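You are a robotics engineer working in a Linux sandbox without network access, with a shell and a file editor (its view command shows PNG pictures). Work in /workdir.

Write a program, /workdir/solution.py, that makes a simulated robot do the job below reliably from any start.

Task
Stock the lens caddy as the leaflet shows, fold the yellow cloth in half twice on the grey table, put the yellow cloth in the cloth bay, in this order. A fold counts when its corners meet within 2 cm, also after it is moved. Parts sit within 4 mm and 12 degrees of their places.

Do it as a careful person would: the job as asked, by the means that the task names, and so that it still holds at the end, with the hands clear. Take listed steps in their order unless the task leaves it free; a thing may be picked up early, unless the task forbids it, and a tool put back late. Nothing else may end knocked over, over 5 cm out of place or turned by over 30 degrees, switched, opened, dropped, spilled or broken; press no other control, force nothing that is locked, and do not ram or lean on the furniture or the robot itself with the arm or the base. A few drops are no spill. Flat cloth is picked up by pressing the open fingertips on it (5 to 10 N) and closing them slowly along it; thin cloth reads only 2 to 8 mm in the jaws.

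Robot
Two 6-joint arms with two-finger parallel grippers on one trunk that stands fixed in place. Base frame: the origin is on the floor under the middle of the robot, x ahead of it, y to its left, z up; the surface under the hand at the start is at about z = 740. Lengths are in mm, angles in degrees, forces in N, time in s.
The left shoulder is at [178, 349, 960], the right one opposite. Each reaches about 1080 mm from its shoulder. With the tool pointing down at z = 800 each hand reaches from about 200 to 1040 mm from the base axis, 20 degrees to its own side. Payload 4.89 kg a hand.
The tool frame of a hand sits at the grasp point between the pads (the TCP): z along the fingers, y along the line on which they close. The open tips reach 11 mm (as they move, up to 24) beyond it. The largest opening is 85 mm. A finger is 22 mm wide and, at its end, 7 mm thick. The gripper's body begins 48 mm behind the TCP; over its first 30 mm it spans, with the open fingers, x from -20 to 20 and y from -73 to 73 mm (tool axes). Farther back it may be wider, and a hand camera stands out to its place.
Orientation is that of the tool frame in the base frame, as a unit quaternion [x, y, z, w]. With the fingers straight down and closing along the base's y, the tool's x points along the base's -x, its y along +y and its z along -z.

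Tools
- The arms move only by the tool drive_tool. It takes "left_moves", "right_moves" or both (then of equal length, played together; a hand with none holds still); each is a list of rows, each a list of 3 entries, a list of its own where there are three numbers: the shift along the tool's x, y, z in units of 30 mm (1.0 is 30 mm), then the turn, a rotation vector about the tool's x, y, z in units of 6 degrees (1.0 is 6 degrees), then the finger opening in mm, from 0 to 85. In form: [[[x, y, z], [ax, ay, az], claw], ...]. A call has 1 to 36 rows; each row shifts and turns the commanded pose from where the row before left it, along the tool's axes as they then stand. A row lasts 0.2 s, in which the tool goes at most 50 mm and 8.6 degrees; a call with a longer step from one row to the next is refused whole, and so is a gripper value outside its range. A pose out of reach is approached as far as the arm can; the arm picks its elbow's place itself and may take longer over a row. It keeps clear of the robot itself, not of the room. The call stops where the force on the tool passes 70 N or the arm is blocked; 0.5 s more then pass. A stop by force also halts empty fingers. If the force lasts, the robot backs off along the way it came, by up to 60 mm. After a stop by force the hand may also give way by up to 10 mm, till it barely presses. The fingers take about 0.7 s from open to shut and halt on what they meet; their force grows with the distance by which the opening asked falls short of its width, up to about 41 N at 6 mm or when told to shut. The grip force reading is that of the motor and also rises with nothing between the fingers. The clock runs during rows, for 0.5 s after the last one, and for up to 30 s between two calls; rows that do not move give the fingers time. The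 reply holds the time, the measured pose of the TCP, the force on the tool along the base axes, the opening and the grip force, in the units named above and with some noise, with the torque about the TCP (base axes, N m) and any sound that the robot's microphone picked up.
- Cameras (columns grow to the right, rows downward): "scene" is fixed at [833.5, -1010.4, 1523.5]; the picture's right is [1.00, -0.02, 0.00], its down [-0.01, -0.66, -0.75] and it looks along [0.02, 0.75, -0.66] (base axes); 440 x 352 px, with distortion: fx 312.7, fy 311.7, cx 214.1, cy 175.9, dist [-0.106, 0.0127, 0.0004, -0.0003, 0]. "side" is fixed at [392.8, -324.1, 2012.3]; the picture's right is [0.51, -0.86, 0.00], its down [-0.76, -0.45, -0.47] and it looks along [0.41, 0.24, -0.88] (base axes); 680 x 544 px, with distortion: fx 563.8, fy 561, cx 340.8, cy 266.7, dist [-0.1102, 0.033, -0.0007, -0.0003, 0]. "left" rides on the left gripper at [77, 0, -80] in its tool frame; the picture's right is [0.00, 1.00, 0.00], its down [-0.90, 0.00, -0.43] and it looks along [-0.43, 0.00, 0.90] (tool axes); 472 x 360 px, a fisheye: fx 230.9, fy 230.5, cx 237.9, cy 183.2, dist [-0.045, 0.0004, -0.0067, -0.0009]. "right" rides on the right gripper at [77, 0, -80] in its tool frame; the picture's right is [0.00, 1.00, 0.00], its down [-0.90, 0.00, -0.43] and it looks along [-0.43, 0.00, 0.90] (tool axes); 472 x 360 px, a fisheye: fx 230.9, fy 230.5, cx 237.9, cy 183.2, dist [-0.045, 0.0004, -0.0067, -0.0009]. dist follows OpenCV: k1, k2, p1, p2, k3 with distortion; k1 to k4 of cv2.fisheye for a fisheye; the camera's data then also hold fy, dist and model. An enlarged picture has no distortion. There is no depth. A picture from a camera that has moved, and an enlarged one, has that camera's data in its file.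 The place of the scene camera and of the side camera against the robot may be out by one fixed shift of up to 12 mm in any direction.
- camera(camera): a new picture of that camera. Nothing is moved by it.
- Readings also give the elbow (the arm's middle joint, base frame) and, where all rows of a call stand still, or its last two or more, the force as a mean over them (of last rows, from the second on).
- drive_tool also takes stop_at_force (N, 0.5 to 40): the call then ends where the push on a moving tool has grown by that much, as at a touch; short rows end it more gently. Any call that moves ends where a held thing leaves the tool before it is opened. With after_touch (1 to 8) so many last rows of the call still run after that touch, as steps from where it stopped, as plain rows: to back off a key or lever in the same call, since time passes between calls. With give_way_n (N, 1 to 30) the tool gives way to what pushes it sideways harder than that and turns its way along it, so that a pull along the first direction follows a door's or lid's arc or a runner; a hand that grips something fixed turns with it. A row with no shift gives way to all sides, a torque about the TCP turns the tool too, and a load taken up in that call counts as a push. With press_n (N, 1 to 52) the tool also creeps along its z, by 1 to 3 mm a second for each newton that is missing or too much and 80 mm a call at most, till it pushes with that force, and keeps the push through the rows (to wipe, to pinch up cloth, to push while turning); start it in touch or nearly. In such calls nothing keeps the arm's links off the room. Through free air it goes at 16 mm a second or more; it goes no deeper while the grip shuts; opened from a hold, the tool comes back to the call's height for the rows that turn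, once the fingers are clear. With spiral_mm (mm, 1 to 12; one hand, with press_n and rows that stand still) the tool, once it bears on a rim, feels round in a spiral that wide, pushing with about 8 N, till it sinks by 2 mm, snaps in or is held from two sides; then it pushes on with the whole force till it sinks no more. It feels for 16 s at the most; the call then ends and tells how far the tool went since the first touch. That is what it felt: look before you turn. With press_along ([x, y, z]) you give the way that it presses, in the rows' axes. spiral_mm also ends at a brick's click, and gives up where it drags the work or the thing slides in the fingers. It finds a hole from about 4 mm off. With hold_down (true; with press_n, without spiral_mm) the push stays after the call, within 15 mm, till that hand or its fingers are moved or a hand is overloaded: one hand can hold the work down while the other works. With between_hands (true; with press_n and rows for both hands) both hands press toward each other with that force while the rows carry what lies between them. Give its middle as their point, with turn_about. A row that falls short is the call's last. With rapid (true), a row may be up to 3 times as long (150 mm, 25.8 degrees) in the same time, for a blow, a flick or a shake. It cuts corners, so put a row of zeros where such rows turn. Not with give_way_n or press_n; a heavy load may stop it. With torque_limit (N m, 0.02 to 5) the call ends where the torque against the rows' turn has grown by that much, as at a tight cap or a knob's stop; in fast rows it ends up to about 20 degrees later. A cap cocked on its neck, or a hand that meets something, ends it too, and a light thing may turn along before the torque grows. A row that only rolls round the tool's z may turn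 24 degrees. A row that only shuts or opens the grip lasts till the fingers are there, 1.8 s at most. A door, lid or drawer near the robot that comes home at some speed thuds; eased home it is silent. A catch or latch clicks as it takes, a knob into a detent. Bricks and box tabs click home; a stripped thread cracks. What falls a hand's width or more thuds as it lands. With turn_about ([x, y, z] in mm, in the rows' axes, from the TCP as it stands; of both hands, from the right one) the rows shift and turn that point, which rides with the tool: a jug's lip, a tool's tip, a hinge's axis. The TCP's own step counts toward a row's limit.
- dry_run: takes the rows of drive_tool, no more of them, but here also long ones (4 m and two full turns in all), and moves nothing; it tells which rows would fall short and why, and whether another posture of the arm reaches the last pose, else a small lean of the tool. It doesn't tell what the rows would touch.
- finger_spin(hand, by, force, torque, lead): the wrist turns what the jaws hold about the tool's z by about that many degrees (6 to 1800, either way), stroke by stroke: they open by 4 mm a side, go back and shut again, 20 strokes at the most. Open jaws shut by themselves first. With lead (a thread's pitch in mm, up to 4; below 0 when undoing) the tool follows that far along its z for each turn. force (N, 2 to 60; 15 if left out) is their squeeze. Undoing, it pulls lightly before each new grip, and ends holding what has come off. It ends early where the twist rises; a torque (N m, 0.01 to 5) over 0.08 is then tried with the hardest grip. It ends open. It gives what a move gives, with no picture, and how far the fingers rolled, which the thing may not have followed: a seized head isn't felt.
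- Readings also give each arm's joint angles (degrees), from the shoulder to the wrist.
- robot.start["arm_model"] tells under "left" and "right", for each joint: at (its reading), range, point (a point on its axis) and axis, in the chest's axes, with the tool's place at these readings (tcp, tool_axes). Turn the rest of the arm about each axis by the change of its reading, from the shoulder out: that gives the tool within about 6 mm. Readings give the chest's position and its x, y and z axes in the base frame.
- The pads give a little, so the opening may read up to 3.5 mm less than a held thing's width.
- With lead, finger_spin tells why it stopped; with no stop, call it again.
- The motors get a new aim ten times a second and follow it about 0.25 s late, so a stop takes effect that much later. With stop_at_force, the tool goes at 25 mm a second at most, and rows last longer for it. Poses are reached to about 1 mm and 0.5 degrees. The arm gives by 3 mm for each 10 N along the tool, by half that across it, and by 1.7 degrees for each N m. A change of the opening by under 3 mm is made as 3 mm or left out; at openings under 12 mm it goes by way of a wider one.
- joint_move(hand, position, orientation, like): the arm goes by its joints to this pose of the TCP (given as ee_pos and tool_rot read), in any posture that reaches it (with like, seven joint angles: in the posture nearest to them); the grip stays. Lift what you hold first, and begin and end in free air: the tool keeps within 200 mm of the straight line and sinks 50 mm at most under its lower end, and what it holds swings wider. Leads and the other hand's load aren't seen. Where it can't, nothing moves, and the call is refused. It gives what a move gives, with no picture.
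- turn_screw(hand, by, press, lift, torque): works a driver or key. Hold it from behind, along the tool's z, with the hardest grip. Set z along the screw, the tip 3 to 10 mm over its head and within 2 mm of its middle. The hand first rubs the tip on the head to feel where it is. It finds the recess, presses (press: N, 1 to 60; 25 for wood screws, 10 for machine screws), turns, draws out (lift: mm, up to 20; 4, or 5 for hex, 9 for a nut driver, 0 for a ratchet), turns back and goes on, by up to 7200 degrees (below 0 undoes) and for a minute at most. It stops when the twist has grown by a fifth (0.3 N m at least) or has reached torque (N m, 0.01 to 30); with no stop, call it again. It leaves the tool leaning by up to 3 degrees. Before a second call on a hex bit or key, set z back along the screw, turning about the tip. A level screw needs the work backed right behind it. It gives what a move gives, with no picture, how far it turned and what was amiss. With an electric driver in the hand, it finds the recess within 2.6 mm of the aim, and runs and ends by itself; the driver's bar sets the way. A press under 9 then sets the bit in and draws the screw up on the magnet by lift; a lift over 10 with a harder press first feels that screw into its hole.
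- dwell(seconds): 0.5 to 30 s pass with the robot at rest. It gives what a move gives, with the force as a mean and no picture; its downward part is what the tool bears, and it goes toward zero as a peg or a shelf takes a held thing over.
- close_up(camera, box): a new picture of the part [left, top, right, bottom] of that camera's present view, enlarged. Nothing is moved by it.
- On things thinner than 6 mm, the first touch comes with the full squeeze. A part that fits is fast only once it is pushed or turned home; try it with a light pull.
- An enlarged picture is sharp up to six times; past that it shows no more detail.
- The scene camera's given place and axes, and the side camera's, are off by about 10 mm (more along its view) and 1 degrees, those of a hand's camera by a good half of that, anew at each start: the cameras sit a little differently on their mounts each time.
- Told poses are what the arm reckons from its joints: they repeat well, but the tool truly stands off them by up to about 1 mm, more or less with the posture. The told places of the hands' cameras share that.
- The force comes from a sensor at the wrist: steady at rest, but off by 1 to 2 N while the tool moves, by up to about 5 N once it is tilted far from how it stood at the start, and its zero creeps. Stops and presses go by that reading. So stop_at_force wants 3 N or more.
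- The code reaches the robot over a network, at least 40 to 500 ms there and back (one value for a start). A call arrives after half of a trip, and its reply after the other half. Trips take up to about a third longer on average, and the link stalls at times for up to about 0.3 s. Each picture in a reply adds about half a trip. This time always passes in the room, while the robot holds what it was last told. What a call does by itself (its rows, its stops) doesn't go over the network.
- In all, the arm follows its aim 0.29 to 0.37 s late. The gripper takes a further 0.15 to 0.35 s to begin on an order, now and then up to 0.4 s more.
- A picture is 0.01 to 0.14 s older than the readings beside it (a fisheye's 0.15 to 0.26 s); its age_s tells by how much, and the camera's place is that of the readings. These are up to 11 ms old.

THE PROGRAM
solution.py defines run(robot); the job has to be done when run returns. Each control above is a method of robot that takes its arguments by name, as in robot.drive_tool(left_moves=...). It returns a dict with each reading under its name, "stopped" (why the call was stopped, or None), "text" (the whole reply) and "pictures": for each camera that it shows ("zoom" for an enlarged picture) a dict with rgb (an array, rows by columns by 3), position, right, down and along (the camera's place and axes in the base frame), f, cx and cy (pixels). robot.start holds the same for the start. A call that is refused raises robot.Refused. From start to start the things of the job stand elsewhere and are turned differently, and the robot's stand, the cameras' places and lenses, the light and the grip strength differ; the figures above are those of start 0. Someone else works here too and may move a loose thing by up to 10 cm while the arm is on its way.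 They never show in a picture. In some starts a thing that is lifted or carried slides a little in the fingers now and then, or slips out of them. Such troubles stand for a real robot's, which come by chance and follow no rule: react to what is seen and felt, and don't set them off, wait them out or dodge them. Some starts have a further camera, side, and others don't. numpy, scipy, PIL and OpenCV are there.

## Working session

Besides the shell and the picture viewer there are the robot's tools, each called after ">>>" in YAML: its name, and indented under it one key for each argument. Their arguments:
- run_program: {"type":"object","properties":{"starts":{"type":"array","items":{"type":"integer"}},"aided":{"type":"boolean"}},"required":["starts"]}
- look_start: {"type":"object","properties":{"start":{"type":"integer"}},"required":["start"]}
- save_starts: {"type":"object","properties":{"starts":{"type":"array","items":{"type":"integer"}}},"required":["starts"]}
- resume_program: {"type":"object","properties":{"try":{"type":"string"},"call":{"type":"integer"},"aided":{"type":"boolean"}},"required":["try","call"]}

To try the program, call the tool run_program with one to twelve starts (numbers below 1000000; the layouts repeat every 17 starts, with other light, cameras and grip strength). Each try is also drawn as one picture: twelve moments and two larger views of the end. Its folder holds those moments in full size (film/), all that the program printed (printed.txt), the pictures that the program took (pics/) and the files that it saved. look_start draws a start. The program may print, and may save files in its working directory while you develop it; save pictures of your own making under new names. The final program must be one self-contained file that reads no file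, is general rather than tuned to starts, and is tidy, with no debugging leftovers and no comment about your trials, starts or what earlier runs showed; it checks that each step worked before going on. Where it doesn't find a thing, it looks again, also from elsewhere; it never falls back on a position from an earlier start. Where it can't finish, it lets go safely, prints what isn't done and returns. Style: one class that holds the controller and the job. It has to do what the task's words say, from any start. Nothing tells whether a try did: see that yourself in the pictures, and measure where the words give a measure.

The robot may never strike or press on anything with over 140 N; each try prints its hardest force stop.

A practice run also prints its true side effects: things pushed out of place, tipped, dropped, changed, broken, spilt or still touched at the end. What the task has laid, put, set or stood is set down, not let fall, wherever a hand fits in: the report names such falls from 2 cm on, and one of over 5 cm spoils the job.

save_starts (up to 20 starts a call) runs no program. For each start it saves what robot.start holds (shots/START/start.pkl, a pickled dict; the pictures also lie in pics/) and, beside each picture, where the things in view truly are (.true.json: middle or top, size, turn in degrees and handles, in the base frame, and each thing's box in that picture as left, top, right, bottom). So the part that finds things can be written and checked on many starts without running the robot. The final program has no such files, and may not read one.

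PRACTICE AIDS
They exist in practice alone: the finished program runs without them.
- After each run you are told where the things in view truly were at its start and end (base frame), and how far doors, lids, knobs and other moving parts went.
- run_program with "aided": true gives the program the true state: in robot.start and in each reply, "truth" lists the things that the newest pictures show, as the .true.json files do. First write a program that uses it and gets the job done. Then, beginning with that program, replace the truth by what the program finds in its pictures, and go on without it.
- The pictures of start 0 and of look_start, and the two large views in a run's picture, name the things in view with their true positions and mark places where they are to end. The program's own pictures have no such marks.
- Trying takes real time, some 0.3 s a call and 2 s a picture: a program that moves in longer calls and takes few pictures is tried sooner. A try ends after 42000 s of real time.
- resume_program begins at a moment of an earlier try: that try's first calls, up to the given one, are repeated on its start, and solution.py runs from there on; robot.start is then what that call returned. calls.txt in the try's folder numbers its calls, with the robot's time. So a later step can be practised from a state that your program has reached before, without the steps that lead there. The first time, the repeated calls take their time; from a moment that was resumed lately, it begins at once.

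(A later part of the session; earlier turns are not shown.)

```bash
cd /workdir && cat src/20_camera* src/25_table* src/55_arms*
```

```text
    # ----------------------------------------------------------------- cameras

    @staticmethod
    def project(picture, points):
        """The pixels at which a picture shows these points."""
        seen = (np.asarray(points, float) - picture["eye"]) @ picture["axes"]
        if picture.get("model") == "fisheye":
            aside = np.maximum(np.hypot(seen[..., 0], seen[..., 1]), 1e-9)
            angle = np.minimum(np.arctan2(aside, seen[..., 2]), 1.4)
            scale = angle * np.polyval(np.r_[picture["dist"][::-1], 1.0], angle ** 2) / aside
        else:
            scale = 1 / np.maximum(seen[..., 2], 1e-3)
        focal = np.array([picture["f"], picture.get("fy", picture["f"])])
        return seen[..., :2] * scale[..., None] * focal + [picture["cx"], picture["cy"]]

    @staticmethod
    def sample(image, pixels, outside=0.0):
        """The image's values at these pixels."""
        flat = np.clip(pixels.reshape(-1, 2), -9, 9999).astype(np.float32)
        grid = np.resize(flat, (len(flat) // 1000 + 1, 1000, 2))
        values = cv2.remap(np.asarray(image, np.float32), grid, None, cv2.INTER_LINEAR,
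                           borderValue=(outside,) * 4)
        return values.reshape(-1, *image.shape[2:])[:len(flat)].reshape(*pixels.shape[:-1], *image.shape[2:])

    @staticmethod
    def mounted(picture, mount):
        """The picture with its camera put right by the mount's shift and turn."""
        u, _, v = np.linalg.svd(np.array([picture["right"], picture["down"], picture["along"]]).T)
        axes = u @ v
        return dict(picture, eye=picture["position"] + axes @ mount[:3],
                    axes=axes @ Rotation.from_rotvec(mount[3:], degrees=True).as_matrix())

    def camera_at(self, hand, pose):
        """The hand's camera, without a picture, as it stands at a pose."""
        rotation = self.attitude(pose)
        told = {key: rotation.apply(self.lens[hand][key]) for key in ("position", "right", "down", "along")}
        told["position"] += pose[:3]
        return self.mounted({**self.lens[hand], **told}, self.mount[hand])

    def look(self, hand, points=None):
        """A new picture from a hand's camera, enlarged to the points if any are given."""
        pose = self.pose(hand)
        box = None
        if points is not None:
            pixels = self.project(self.camera_at(hand, pose), points).reshape(-1, 2)
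            low = np.maximum(pixels.min(0) - 3, 0)
            high = np.minimum(pixels.max(0) + 3, self.lens[hand]["rgb"].shape[1::-1])
            if 20 < (high - low).min() and (high - low).max() < 300:
                box = [int(edge) for edge in np.r_[low, high]]
        if box:
            picture = self.robot.close_up(camera=hand, box=box)["pictures"]["zoom"]
        else:
            picture = self.robot.camera(camera=hand)["pictures"][hand]
        return self.develop(hand, picture, pose, self.width(hand))

    def develop(self, hand, picture, pose, opening):
        """Adds to a picture its true camera, what the fingers hide, and colours set by the table's grey."""
        self.skews[hand].append(picture["position"] - pose[:3] - self.attitude(pose).apply(CAMERA_PLACE))
        position = picture["position"] - np.median(self.skews[hand], 0)
        picture = self.mounted(dict(picture, hand=hand, position=position, opening=opening), self.mount[hand])
        rgb = picture["rgb"].astype(np.float32)
        hidden = np.zeros(rgb.shape[:2], np.uint8)
        if picture.get("model") == "fisheye":
            rows, columns = np.indices(hidden.shape)
            hidden[np.hypot(columns - picture["cx"], rows - picture["cy"]) > 0.99 * picture["f"]] = 1
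        margin = 1.5 if self.mount[hand].any() else 6.0
        boxes = self.hand_boxes(opening)[:9]
        boxes[3, 0, 1], boxes[7, 1, 1] = max(boxes[3, 0, 1], 10), min(boxes[7, 1, 1], -10)
        boxes[8, 1, 2] = -55
        for low, high in boxes:
            corners = np.stack(np.meshgrid(*np.linspace(low - margin, high + margin, 4).T), -1).reshape(-1, 3)
            pixels = self.project(picture, pose[:3] + self.attitude(pose).apply(corners))
            cv2.fillConvexPoly(hidden, cv2.convexHull(np.clip(pixels, -3000, 3000).astype(np.int32)), 1)
        picture["open"] = 1.0 - hidden
        shown = rgb[hidden == 0]
        grey = shown[(np.ptp(shown, axis=1) < 0.2 * shown.max(1)) & (shown @ [1, -1.84, 1] > 0) & (shown.max(1) < 250)]
        if len(grey) > 500:
            grey = grey[grey.sum(1) > 0.6 * np.percentile(grey.sum(1), 90)]
            self.grey[hand] = np.maximum(np.median(grey, 0), 30)
        picture["tone"] = cv2.GaussianBlur(rgb, (0, 0), 0.7) / self.grey[hand].astype(np.float32)
        picture["hsv"] = cv2.cvtColor(picture["tone"], cv2.COLOR_RGB2HSV)
        return picture

    def coloured(self, picture, colour):
        """Which pixels show this colour; a speck is a small patch of greys that stands out."""
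        hue, saturation, value = np.moveaxis(picture["hsv"], -1, 0)
        if colour in COLOURS:
            first, last, pale, dark = COLOURS[colour]
            return ((hue - first) % 360 < last - first) & (saturation > pale) & (value > dark)
        if colour == "black":
            return value < 0.47
        if colour == "dusky":
            return (value < 0.34) | self.coloured(picture, "violet")
        if colour == "brown":
            return (value < 0.85) & (saturation < 0.55)
        if colour in ("white", "steel"):
            return (saturation < 0.25) & (value > (0.55 if colour == "white" else 0.25))
        if colour == "speck":
            spread = ndimage.maximum_filter(value, 11) - ndimage.minimum_filter(value, 11)
            return (spread > 0.16) & (ndimage.maximum_filter(saturation, 7) < 0.25)
        return value > -1

    @staticmethod
    def plane(low, high, pitch, z):
        """A level grid of points, indexed by x and then by y."""
        x, y = np.meshgrid(np.arange(low[0], high[0], pitch), np.arange(low[1], high[1], pitch), indexing="ij")
        return np.stack([x, y, np.full(x.shape, float(z))], -1)

    def share(self, pictures, images, grid):
        """The mean of an image per picture over the pictures that show each grid point, and their count."""
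        total, count = np.zeros(grid.shape[:-1]), np.zeros(grid.shape[:-1])
        for picture, image in zip(pictures, images):
            pixels = self.project(picture, grid)
            shown = self.sample(picture["open"], pixels) > 0.99
            total += shown * self.sample(image, pixels)
            count += shown
        return total / np.maximum(count, 1), count

    def viewpoint(self, hand, point, distance, yaw, lean=0.0):
        """The pose at which the camera sees the point from that far, clear of the fingers, or None.

        With no lean the fingers point straight down. The hand leans out as far as reach and wall demand.
        """
        point = np.asarray(point, float)
        yaw = self.wrap(yaw, self.bearing(hand, point))
        out = self.turn(-yaw).apply(self.unit((point - self.shoulder[hand]) * [1, 1, 0]))
        for more in range(0, 55, 5):
            pose = np.array([0, 0, 0, yaw, lean + more * out[0], more * out[1]], float)
            pose[:3] = point - self.attitude(pose).apply(distance * SIGHT + CAMERA_PLACE)
            if self.fits(hand, pose, 10) and self.corners(pose, 85.0)[:, 2].min() > TABLE_Z + 115:
                return pose
        return None

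    # ---------------------------------------------------- fitting known shapes

    def drawn(self, picture, body, points, tangents):
        """Pixels and pixel normals of a body's edge points, and the pixels per mm at each."""
        places = body[0] + body[1].apply(points)
        pixels = self.project(picture, places)
        along = self.unit(self.project(picture, places + 0.5 * body[1].apply(tangents)) - pixels)
        normals = np.stack([along[:, 1], -along[:, 0]], -1)
        across = self.unit(np.cross(body[1].apply(tangents), places - picture["eye"]))
        scale = np.abs(np.sum((self.project(picture, places + across) - pixels) * normals, -1))
        return pixels, normals, np.maximum(scale, 0.1)

    def edge_strength(self, picture, pixels, normals, blur):
        """How clearly, from 0 to 1, the picture has an edge across each normal."""
        key = ("tensor", round(blur, 1))
        if key not in picture:
            smooth = cv2.GaussianBlur(np.log(picture["tone"] + 0.12), (0, 0), max(0.6, 0.6 * blur))
            dy, dx = np.gradient(smooth, axis=(0, 1))
            tensor = np.stack([(dx * dx).sum(-1), (dx * dy).sum(-1), (dy * dy).sum(-1)], -1)
            picture[key] = cv2.GaussianBlur(tensor, (0, 0), max(0.5, 0.5 * blur)) * (1.5 + blur) ** 2
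        xx, xy, yy = np.moveaxis(self.sample(picture[key], pixels), -1, 0)
        across = xx * normals[..., 0] ** 2 + 2 * xy * normals[..., 0] * normals[..., 1] + yy * normals[..., 1] ** 2
        step = np.sqrt(np.maximum(across, 0)) - np.sqrt(np.maximum(xx + yy - across, 0))
        return np.maximum(step, 0) / (np.abs(step) + 0.12)

    def sweep(self, picture, shape, body, shifts, pitch):
        """How well the shape fits the picture at each of these shifts from the body's place."""
        points, tangents, patches = shape(picture, body)
        _, normals, scale = self.drawn(picture, body, points, tangents)
        pixels = self.project(picture, body[0] + shifts[:, None] + body[1].apply(points))
        shown = self.sample(picture["open"], pixels) > 0.99
        strength = self.edge_strength(picture, pixels, normals, 0.5 * pitch * np.median(scale))
        score = np.where(shown, strength, 0.15).mean(1)
        right = []
        for colour, places in patches.items():
            pixels = self.project(picture, body[0] + shifts[:, None] + body[1].apply(places))
            shown = self.sample(picture["open"], pixels) > 0.99
            right.append(np.where(shown, self.sample(self.coloured(picture, colour), pixels), 0.5).mean(1))
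        return score * np.mean(right, 0) ** 2 if right else score

    def search(self, picture, shape, body, span, pitch):
        """The best fit of the shape within span of the body's place, and its score."""
        shifts = self.plane((-span, -span), (span + 0.1, span + 0.1), pitch, 0).reshape(-1, 3)
        scores = self.sweep(picture, shape, body, shifts, pitch)
        return (body[0] + shifts[scores.argmax()], body[1]), scores.max()

    def match(self, picture, shape, body, reach):
        """Pairs the shape's edge points with the nearest clear edges within reach mm of them."""
        points, tangents, _ = shape(picture, body)
        pixels, normals, scale = self.drawn(picture, body, points, tangents)
        offsets = np.linspace(-1, 1, 41) * (reach * scale[:, None] + 1.5)
        line = pixels[:, None] + offsets[..., None] * normals[:, None]
        aside = normals[:, None, ::-1] * [1, -1]
        strip = sum(self.sample(picture["tone"], line + k * aside) for k in (-1.5, 0, 1.5)) / 3
        slope = np.linalg.norm(ndimage.gaussian_filter1d(strip, 1.5, axis=1, order=1), axis=-1)
        slope /= (strip.mean((1, 2))[:, None] + 0.12) * np.diff(offsets)[:, :1]
        peak = (slope > np.roll(slope, 1, 1)) & (slope >= np.roll(slope, -1, 1))
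        peak[:, [0, -1]] = False
        best = (slope * peak * np.exp(-np.linspace(-1.3, 1.3, 41) ** 2)).argmax(1)
        index = np.arange(len(points))
        shown = self.sample(picture["open"], line).min(1) > 0.99
        found = shown & peak[index, best] & (slope[index, best] > 0.03)
        return dict(picture=picture, points=points[found], pixels=line[index, best][found],
                    normals=normals[found] / scale[found, None], shown=shown.sum())

    def solve(self, matches, body, slack, axes=Rotation.identity()):
        """Moves the body, by about slack along and about the axes, onto its matched edges.

        With twelve slacks the camera's mount is fitted too. Returns the body and how
        much of its visible outline lies on edges.
        """
        slack = np.asarray(slack, float)
        free = slack > 0
        hand = matches[0]["picture"]["hand"]

        def unpack(values):
            change = np.zeros(len(slack))
            change[free] = values * slack[free]
            swing = Rotation.from_rotvec(axes.apply(change[3:6]), degrees=True)
            return (body[0] + axes.apply(change[:3]), swing * body[1]), change[6:]

        def misses(values):
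            moved, mount = unpack(values)
            out = []
            for pair in matches:
                picture = self.mounted(pair["picture"], mount) if len(mount) else pair["picture"]
                pixels = self.project(picture, moved[0] + moved[1].apply(pair["points"]).reshape(-1, 3))
                out.append(np.sum((pixels - pair["pixels"]) * pair["normals"], -1))
            return np.concatenate(out + [0.3 * values])

        if sum(len(pair["points"]) for pair in matches) < 12:
            return body, 0.0
        rough = least_squares(misses, np.zeros(free.sum()), loss="soft_l1", f_scale=0.3)
        fine = least_squares(misses, rough.x, loss="cauchy", f_scale=0.3)
        moved, mount = unpack(fine.x)
        if len(mount):
            self.mount[hand] = mount
        pixel = np.concatenate([np.linalg.norm(pair["normals"], axis=-1) for pair in matches])
        close = np.sum(np.abs(fine.fun[:-free.sum()]) < np.maximum(0.7, pixel))
        return moved, close / sum(pair["shown"] for pair in matches)

    def align(self, picture, shape, body, slack, reaches=(2.5, 1.2), axes=Rotation.identity()):
        """Fits the shape to the picture's edges from close by."""
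        quality = 0.0
        for reach in reaches:
            body, quality = self.solve([self.match(picture, shape, body, reach)], body, slack, axes)
        return body, quality

    # --------------------------------------------------------------- the table

    def survey(self, hand, views):
        """Pictures of the table from high above, for views given as x, y and lean."""
        pictures = []
        for x, y, lean in views:
            pose = self.viewpoint(hand, [x, y, TABLE_Z], 420, 0, lean)
            if pose is not None:
                self.travel(hand, pose, rest=2)
                pictures.append(self.look(hand))
                if self.held:
                    self.carried()
                    pictures[-1] = self.without(pictures[-1], [self.held])
        return pictures

    def spot_table(self, pictures):
        """The low and high corner of the table's top, or None."""
        grid = self.plane((250, -1000), (1300, 800), 4.0, TABLE_Z)
        grey = [(picture["hsv"][..., 1] < 0.13) & (picture["hsv"][..., 2] > 0.55)
                & (picture["tone"] @ [1, -1.88, 1] > 0) for picture in pictures]
        top = self.share(pictures, grey, grid)[0]
        bounds = np.zeros((2, 2))
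        for axis, least in ((1, 800), (0, 380)):
            steps = ndimage.gaussian_filter1d(top.sum(1 - axis), 1.0, order=1)
            line = grid[..., axis].mean(1 - axis)
            pairs = (steps[:, None] - steps) * (line - line[:, None] > least)
            bounds[:, axis] = line[list(np.unravel_index(pairs.argmax(), pairs.shape))]
            top *= np.abs(grid[..., 1] - (bounds[1, 1] - 300)) < 300
        return bounds if pairs.max() > 20 else None

    # -------------------------------------------------------- both arms at once

    def limbs(self, hand, pose):
        """Balls, as x, y, z and radius, that fill a hand and its arm at a pose."""
        rotation = self.attitude(pose)
        along = rotation.apply(UP)
        wrist = pose[:3] - WRIST_BACK * along
        aside = self.turn(self.bearing(hand, wrist)).apply([0.0, 1.0, 0.0])
        link = wrist - WRIST_AHEAD * self.unit(np.cross(along, aside))
        forearm = link + SIDE[hand] * WRIST_ASIDE * aside
        back = self.shoulder[hand] - forearm
        rise = self.unit(np.cross(aside, back)) * np.sqrt(max(0.0, ARM_SPAN ** 2 - back @ back))
        elbow, inboard = forearm + 0.47 * back + 0.5 * rise, -SIDE[hand] * WRIST_ASIDE * aside
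        balls = [np.c_[pose[:3] + rotation.apply(HAND_BALLS[:, :3]), HAND_BALLS[:, 3]]]
        for start, end, radius in ((wrist + 60 * along, wrist - 15 * along, 58), (link, forearm, 58),
                                   (forearm, elbow, 52), (elbow, elbow + inboard, 66),
                                   (elbow + inboard, self.shoulder[hand] + inboard, 60)):
            balls.append(np.c_[np.linspace(start, end, 7), np.full(7, radius)])
        return np.vstack(balls)

    @staticmethod
    def apart(some, others):
        """The least distance between two sets of balls."""
        distances = np.linalg.norm(some[:, None, :3] - others[:, :3], axis=-1)
        return (distances - some[:, None, 3] - others[:, 3]).min(initial=1000.0)

    def tips_at(self, place, yaw, pitch=0.0, roll=0.0):
        """The pose that has the shut fingers' tips at a place."""
        pose = np.array([0, 0, 0, yaw, pitch, roll], float)
        pose[:3] = place - self.attitude(pose).apply(self.tip_length(0) * UP)
        return pose

    def tips(self, hand):
        pose = self.pose(hand)
        return pose[:3] + self.attitude(pose).apply(self.tip_length(0) * UP)

    def allowed(self, hand, options, rises):
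        """Of the options, each a cost and a pose, those that clear the room at these rises; the cheapest first."""
        for cost, pose in sorted(options, key=lambda option: option[0]):
            if all(self.fits(hand, self.raised(pose, rise), 5, PINCH) for rise in rises):
                balls = self.limbs(hand, pose)
                if self.apart(balls, self.clutter) > 2 and (balls[2:, 2] - balls[2:, 3]).min() > TABLE_Z:
                    yield cost, pose, balls

    def easiest(self, options, rises=(0,)):
        """The least cost at which each hand takes one of its options clear of the other, and the poses."""
        streams = [self.allowed(hand, options[hand], rises) for hand in options]
        found = [[] for _ in options]
        for count in (1, 8, 60):
            found = [some + list(islice(stream, count)) for some, stream in zip(found, streams)]
            for choice in sorted(product(*found), key=lambda choice: sum(option[0] for option in choice)):
                if len(choice) < 2 or self.apart(choice[0][2], choice[1][2]) > ARM_GAP:
                    return sum(option[0] for option in choice), {hand: one[1] for hand, one in zip(options, choice)}
        return np.inf, None
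```

```bash
cd /workdir && cat src/60_cloth_see* src/65_cloth_hands*
```

```text
    # ---------------------------------------------------------- seeing the cloth

    def cloth_mask(self, picture, pixels, least):
        """Which of a grid of pixels show the largest yellow patch; None if it has fewer than so many."""
        yellow = self.sample(self.coloured(picture, "yellow"), pixels) > 0.5
        patches = ndimage.label(ndimage.binary_opening(ndimage.binary_closing(yellow, iterations=2)))[0]
        sizes = np.bincount(patches.ravel(), minlength=2)[1:]
        if sizes.max() < least:
            return None
        mask = ndimage.binary_fill_holes(patches == 1 + sizes.argmax())
        tone = self.sample(picture["tone"], pixels)
        tint = 1 - tone[..., 2] / np.maximum(tone[..., 0], 0.05)
        mask = (ndimage.binary_erosion(mask, iterations=3)
                | ndimage.binary_dilation(mask, iterations=2) & (tint > 0.62 * np.median(tint[mask])))
        return ndimage.gaussian_filter(mask.astype(float), 1.0) > 0.5

    def trace(self, picture, middle):
        """The cloth as a picture shows it from above, mapped at 1 mm to the pixel round a place; or None.

        depth is the distance from its outline, positive inside, and rough how much it is creased.
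        """
        grid = self.plane(middle - 280, middle + 280, 1.0, middle[2])
        pixels = self.project(picture, grid)
        tone = self.sample(picture["tone"], pixels)
        mask = self.cloth_mask(picture, pixels, 0.07 * CLOTH ** 2)
        if mask is None:
            return None
        outline = max(cv2.findContours(mask.astype(np.uint8), cv2.RETR_EXTERNAL, cv2.CHAIN_APPROX_NONE)[0], key=len)
        outline = ndimage.gaussian_filter1d(outline[:, 0, ::-1].astype(float), 1.5, axis=0, mode="wrap")
        run = np.cumsum(np.linalg.norm(outline - np.roll(outline, 1, 0), axis=1))
        outline = np.stack([np.interp(np.arange(0, run[-1], 1.0), run, axis, period=run[-1]) for axis in outline.T], -1)
        depth = ndimage.distance_transform_edt(mask) - ndimage.distance_transform_edt(~mask)
        shade = np.log(tone[..., :2].mean(-1) + 0.05)
        rough = ndimage.gaussian_gradient_magnitude(shade, 2.0) * (depth > 5)
        shown = ndimage.binary_erosion(self.sample(picture["open"], pixels) > 0.99)
        return dict(origin=grid[0, 0, :2], depth=depth, rough=rough, outline=outline + grid[0, 0, :2],
                    middle=grid[mask].mean(0), area=mask.sum() / CLOTH ** 2, whole=shown[depth > -4].all(), tone=tone)

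    def mapped(self, cloth, key, points):
        """The values of one of the cloth's maps at these points."""
        return self.sample(cloth[key], (np.asarray(points)[..., :2] - cloth["origin"])[..., ::-1], -300.0)

    def vertices(self, cloth):
        """The outline's corners. Each has its place, angle, two straight sides and how clean a corner it is."""
        outline = cloth["outline"]
        ahead, behind = (self.unit(np.roll(outline, shift, 0) - outline) for shift in (-22, 22))
        angles = np.degrees(np.arccos(np.clip(np.sum(ahead * behind, -1), -1, 1)))
        angles[self.mapped(cloth, "depth", outline + 11 * (ahead + behind)) < 0] = 180
        found = []
        for index in np.flatnonzero((angles == ndimage.minimum_filter1d(angles, 41, mode="wrap")) & (angles < 145)):
            place, ways, ends = outline[index], [], []
            for way in (1, -1):
                side = np.roll(outline, -index, 0)[::way][4:int(1.1 * CLOTH)]
                ways.append(self.unit(side[30:50].mean(0) - side[:12].mean(0)))
                lengths = [length for length in range(10, len(side), 3)
                           if self.bow(side[:length]) < 2.5 + 0.035 * length]
                ends.append(side[max(lengths, default=10)])
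            angle = np.degrees(np.arccos(ways[0] @ ways[1]))
            patch = self.plane((6, 6), (56, 56), 2.0, 0)[..., :2].reshape(-1, 2)
            rough = np.percentile(self.mapped(cloth, "rough", place + patch[patch.sum(1) < 70] @ ways), 95)
            runs = np.linalg.norm(ends - place, axis=1)
            clean = np.exp(-((angle - 90) / 24) ** 2 - (rough / 0.022) ** 2) * min(1.0, runs.min() / 60)
            found.append(dict(place=place, angle=angle, ways=ways, ends=ends, runs=runs, clean=clean, rough=rough))
        return found

    def bow(self, line):
        """How far a line of points strays from the chord between its ends."""
        along = self.unit(line[-1] - line[0])
        return np.abs((line - line[0]) @ [-along[1], along[0]]).max()

    def see_cloth(self, near):
        """Looks down on the cloth near a place till it is wholly in view; returns its map, or None."""
        for hand, distance in (("right", 370), ("right", 370), ("right", 450), ("left", 450)):
            middle = np.r_[near[:2], self.ground(near) + 2]
            pose = self.viewpoint(hand, middle, distance, 0)
            if pose is None:
                continue
            self.park(OTHER[hand])
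            self.opening[hand] = 85.0
            self.travel(hand, pose, rest=2)
            picture = self.look(hand)
            cloth = self.trace(picture, middle)
            if cloth is not None and cloth["whole"]:
                picture = self.look(hand, np.c_[cloth["outline"], np.full(len(cloth["outline"]), middle[2])][::10, None] + 25 * AROUND)
                cloth = self.trace(picture, cloth["middle"])
                self.keep("cloth", dict(p=picture, t=self.truth("yellow cloth")))
            if cloth is not None and cloth["whole"]:
                return cloth
            near = near if cloth is None else cloth["middle"]
        return None

    def leeway(self, points):
        """How far these points lie inside the free part of the table."""
        return self.sample(self.free, (points[..., :2] - self.table[0] + 200)[..., ::-1] / 4, -200.0)

    def map_room(self, taken, heights):
        """Maps the free part of the table and fills what stands on it with balls."""
        grid = self.plane(self.table[0] - 200, self.table[1] + 200, 4.0, TABLE_Z)
        local = self.caddy[1].inv().apply(grid.reshape(-1, 3) - self.caddy[0]).reshape(grid.shape)
        caddy = (np.abs(local[..., :2]) - CADDY_HALF).max(-1)
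        on = ((grid[..., :2] > self.table[0]) & (grid[..., :2] < self.table[1])).all(-1)
        free = on & (caddy > 0) & ~taken(grid)
        self.free = 4 * (ndimage.distance_transform_edt(free) - ndimage.distance_transform_edt(~free))
        walls = grid[(np.abs(caddy + 2) < 2)][::3] + (CADDY_TOP - 5) * UP
        balls = [np.c_[walls, np.full(len(walls), 5.0)]]
        for name, (foot, rotation) in self.parts.items():
            radius = PARTS[name]["hole"][2]
            axis = np.linspace(radius, self.height(name) - radius / 2, 5)[:, None] * rotation.apply(UP)
            balls.append(np.c_[foot + axis, np.full(5, radius + 2)])
        coarse = grid[::6, ::6]
        places = coarse[taken(coarse)]
        for share in (0.3, 0.65, 1.0):
            balls.append(np.c_[places + (share * heights(places) - 14)[:, None] * UP, np.full(len(places), 18.0)])
        self.clutter = np.vstack(balls)

    # -------------------------------------------------------- handling the cloth

    def pinch_options(self, place, yaw, opening, cost=0.0):
        """Costs and poses at which the open fingertips stand on both sides of a place, at any pitch."""
        options = []
        for pitch in range(-40, 41, 8):
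            pose = np.array([0, 0, 0, yaw, pitch, 0], float)
            touch = [np.clip(pitch / 2, -7, 7), 0, self.tip_length(opening) + 1.5]
            pose[:3] = np.r_[place[:2], TABLE_Z] - self.attitude(pose).apply(touch)
            options.append((cost + abs(pitch) / 6 + pitch ** 2 / 150, pose))
        return options

    def ridge_options(self, hand, place, inward, opening):
        """Pinches that raise a ridge along a way into the cloth, with the camera outside it if that can be."""
        yaws = self.wrap(self.heading(inward) + np.array([0, 180]), self.bearing(hand, place))
        return [option for yaw, cost in zip(yaws, (0, 12)) for option in self.pinch_options(place, yaw, opening, cost)]

    def corner_options(self, hand, cloth, place, outward):
        """Pinches, at every yaw, that have both fingertips on the cloth as near to a place as can be."""
        spots = self.plane(place - 60, place + 60, 2.0, 0).reshape(-1, 3)
        spots = spots[self.mapped(cloth, "depth", spots) > 9]
        options = []
        for yaw in self.bearing(hand, place) + np.arange(-135, 136, 15):
            pads = self.turn(yaw).apply([[0, PINCH / 2 + 3, 0], [0, -PINCH / 2 - 3, 0]])
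            fit = spots[self.mapped(cloth, "depth", spots[:, None] + pads).min(1) > 4]
            if len(fit):
                distances = np.linalg.norm(fit[:, :2] - place, axis=1)
                askew = abs(self.wrap(yaw + 180 - self.heading(outward)))
                options += self.pinch_options(fit[distances.argmin()], yaw, PINCH, distances.min() / 2 + askew / 25)
        return options

    def unshifted(self, hand, cloth):
        """Whether a hand's camera shows the cloth where it was mapped."""
        picture = self.look(hand)
        grid = self.plane(self.tips(hand) - 90, self.tips(hand) + 90, 3.0, TABLE_Z + 3)
        yellow, shown = self.share([picture], [self.coloured(picture, "yellow")], grid)
        depth = self.mapped(cloth, "depth", grid)
        inside, outside = (shown > 0) & (depth > 8), (shown > 0) & (depth < -14)
        wrong = np.sum(inside & (yellow < 0.5)) + np.sum(outside & (yellow > 0.5))
        self.note("unshifted", hand, wrong, inside.sum(), picture=picture if wrong > 20 else None)
        return wrong < 40 + 0.12 * inside.sum()

    def outside(self, hand, pose, middle, rise):
        """The pose raised, and drawn away from the middle between the hands as far as there is room."""
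        away = np.r_[(pose[:2] - middle[:2]) / max(50.0, np.linalg.norm(pose[:2] - middle[:2])), 0, 0, 0, 0]
        options = [(-by, self.raised(pose, rise) + by * away) for by in (40, 20)]
        return next(self.allowed(hand, options, (0,)), (0, self.raised(pose, rise)))[1]

    def pinch(self, cloth, poses, heading, opening, slides):
        """Pinches the cloth up with one hand or both, to draw it off along a heading; tells whether they hold it.

        While its jaws shut, each hand goes along its slide by half as much as they do.
        """
        across = self.turn(heading).apply([0, 1, 0])
        middle = np.mean([pose[:3] for pose in poses.values()], 0)
        for hand in HANDS[::-1]:
            if hand not in poses:
                self.park(hand)
        for hand in sorted(poses, reverse=True):
            self.opening[hand] = opening
            self.travel(hand, self.outside(hand, poses[hand], middle, HOVER))
        if not self.sweep_to({hand: [self.raised(pose, 45)] for hand, pose in poses.items()}, step=25.0, rest=2):
            return False
        if not all(self.unshifted(hand, cloth) for hand in poses):
            return False
        self.move({hand: [self.raised(pose, 20)] for hand, pose in poses.items()}, step=15.0)
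        self.move({hand: [self.raised(pose, 2)] for hand, pose in poses.items()}, step=5.0, stop_at_force=5)
        self.facing = heading
        self.pinched = {hand: dict(side=np.sign((pose[:3] - middle) @ across), twist=pose[3] - heading, pitch=pose[4],
                                   opening=opening, slide=self.turn(-pose[3]).apply(np.r_[slides[hand], 0]))
                        for hand, pose in poses.items()}
        self.gather(np.r_[opening, opening, np.arange(opening - 5, 0, -5), 0, 0, 0], press_n=7)
        self.note("pinched", *[x for hand in poses for x in (hand, self.pose(hand), self.pose(hand)[:3] - poses[hand][:3], self.width(hand))])
        self.move({hand: [self.raised(self.pose(hand), 15)] for hand in poses}, step=8.0)
        return self.holds_cloth()

    def gather(self, openings, share=1.0, **options):
        """Takes the jaws through these openings with their tips pressed on the cloth.

        With a share of 1 the inner fingertips stand still meanwhile, with -1 the outer ones.
        """
        rows = {}
        for hand, grip in self.pinched.items():
            pose = self.pose(hand)
            way = self.attitude(pose).inv().apply(self.turn(pose[3]).apply(grip["slide"]))
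            changes = np.diff(openings, prepend=self.opening[hand])
            rows[hand] = [[(-share * way * change / 60).tolist(), [0, 0, 0], float(opening)]
                          for opening, change in zip(openings, changes)]
            self.opening[hand] = float(openings[-1])
        self.drive(rows, **options)

    def holds_cloth(self):
        return all(self.width(hand) > 0.6 for hand in self.pinched)

    def sweep_to(self, ways, **options):
        """Moves the hands together; tells whether they got there."""
        stopped = self.move(ways, **options)
        short = max(np.linalg.norm(self.pose(hand)[:3] - way[-1][:3]) for hand, way in ways.items())
        if short > 10: self.note("SHORT", short, *[x for hand, way in ways.items() for x in (self.pose(hand), way[-1])], self.now["text"][:200])
        return not stopped and short < 10

    def hold(self):
        """The middle between the pinching fingertips, and their span."""
        tips = np.array([self.tips(hand) for hand in self.pinched])
        return tips.mean(0), np.linalg.norm(tips[0] - tips[-1])

    def stance(self, middle, heading, span):
        """The cost and the poses, leaning as little as they may, of holding the cloth in this way."""
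        options = {}
        for hand, grip in self.pinched.items():
            place = middle + self.turn(heading).apply([0, grip["side"] * span / 2, 0])
            wanted = heading + grip["twist"]
            yaw = np.clip(wanted, *(self.bearing(hand, place) + np.array([-145, 145])))
            options[hand] = [(np.hypot(pitch - grip["pitch"], 1.5 * roll) / 3 + abs(wanted - yaw),
                              self.tips_at(place, yaw, pitch, roll))
                             for pitch, roll in LEANS if not roll or place[2] > TABLE_Z + 35]
        return self.easiest(options)

    def bring(self, *stations, **options):
        """Carries the pinched cloth through stations of middle, heading and span; tells whether it got there."""
        middle, span = self.hold()
        last, ways = np.r_[middle, self.facing, span], []
        for station in (np.r_[station] for station in stations):
            count = 1 + int(max(abs(station[3] - last[3]) / 25, np.linalg.norm(station[:3] - last[:3]) / 170))
            ways += [self.stance(at[:3], *at[3:])[1] for at in np.linspace(last, station, count + 1)[1:]]
            last = station
        if None in ways:
            self.note("NO STANCE", stations)
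            return False
        self.facing = last[3]
        return self.sweep_to({hand: [way[hand] for way in ways] for hand in self.pinched}, **options) and self.holds_cloth()

    def stretch(self, most):
        """Draws the hands apart till the cloth between them is taut, and eases off a little."""
        middle, span = self.hold()
        poses = self.stance(middle, self.facing, most)[1]
        if poses is not None:
            self.move({hand: [pose] for hand, pose in poses.items()}, step=2.5, stop_at_force=3.5)
        middle, span = self.hold()
        self.note("stretched", span, self.now["left_force"], self.now["right_force"], self.width("left"), self.width("right"))
        return self.holds_cloth() and self.bring((middle, self.facing, span - 8), step=10.0, rest=2)

    def plan_lay(self, footprint, path, span, awkward):
        """The stations along which the hanging cloth is laid on a free part of the table, or None.

        The footprint and the path, as steps ahead and up, are given from where the hands' middle
        ends, with x along their heading; awkward rates each heading.
        """
        ends = self.plane(self.table[0], self.table[1], 12.0, TABLE_Z).reshape(-1, 3)
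        plans = []
        for heading in range(-180, 180, 15):
            heading = self.wrap(heading, self.facing)
            turn = self.turn(heading)
            room = self.leeway(ends[:, None] + turn.apply(footprint)).min(1)
            reach = np.linalg.norm(ends + turn.apply(footprint.mean(0)) - WORKPLACE, axis=1)
            costs = 2 * np.maximum(0, 25 - room) + reach / 10 + awkward(heading)
            plans.append((costs.min(), ends[costs.argmin()], heading))
        best = np.inf, None
        for cost, end, heading in sorted(plans, key=lambda plan: plan[0])[:10]:
            way = self.turn(heading).apply([1, 0, 0])
            stations = [(end + ahead * way + up * UP, heading, span) for ahead, up in path]
            if cost < best[0]:
                cost += sum(self.stance(*station)[0] for station in (stations[0], stations[-1])) / 2
                best = min(best, (cost, stations), key=lambda plan: plan[0])
        self.note("lay plan", best[0], best[1] and best[1][-1])
        return best[1]

    def lay(self, footprint, awkward):
        """Lays the hanging cloth out by drawing it along the table; tells whether that went as planned."""
        path = [(-CLOTH - DRAG, CLOTH + 20), (-DRAG - 20, 35), (0, 14)]
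        stations = self.plan_lay(footprint, path, self.hold()[1], awkward)
        return (stations is not None and self.bring(stations[0], step=30.0, rest=6)
                and self.bring(*stations[1:], step=22.0, rest=2))

    def unpinch(self, spread=True, floor=TABLE_Z):
        """Sets the pinched cloth down, lowering it first if it still hangs, and lifts the hands off it.

        To spread it, the fingertips press on it while they part, and come off it gently, as it is stretched then.
        """
        middle, span = self.hold()
        if middle[2] > floor + 30:
            places = self.plane(self.table[0], self.table[1], 20.0, TABLE_Z).reshape(-1, 3)
            place = places[np.argmax(np.minimum(self.leeway(places), 150) - np.linalg.norm(places - WORKPLACE, axis=1) / 5)]
            self.note("LOWERING", middle, place)
            self.bring((np.r_[place[:2], middle[2]], self.facing, span), step=25.0)
            self.bring((place + 18 * UP, self.facing, span), step=25.0)
        middle, hands = self.hold()[0], list(self.pinched)
        self.move({hand: [self.raised(self.pose(hand), floor + 4 - self.tips(hand)[2])] for hand in hands},
                  step=5.0, stop_at_force=4)
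        self.cl("touch")
        if spread:
            opening = min(85, self.pinched[hands[0]]["opening"] + 15)
            self.gather(np.r_[0, 0, 0, np.linspace(12, opening, int(opening / 5)), opening, opening], press_n=6)
            self.move({hand: [self.raised(self.pose(hand), 4)] for hand in hands}, step=0.6)
        else:
            self.move({hand: [self.raised(self.pose(hand), 2)] for hand in hands})
            self.gather(np.r_[12, 12, 18, 24, 24, 24], -1.0)
        self.note("released at", *[self.pose(h) for h in hands]); self.cl("opened")
        self.pinched = {}
        self.move({hand: [self.raised(self.pose(hand), 35)] for hand in hands}, step=10.0)
        self.move({hand: [self.outside(hand, self.pose(hand), middle, HOVER - 35)] for hand in hands}, step=25.0)
```

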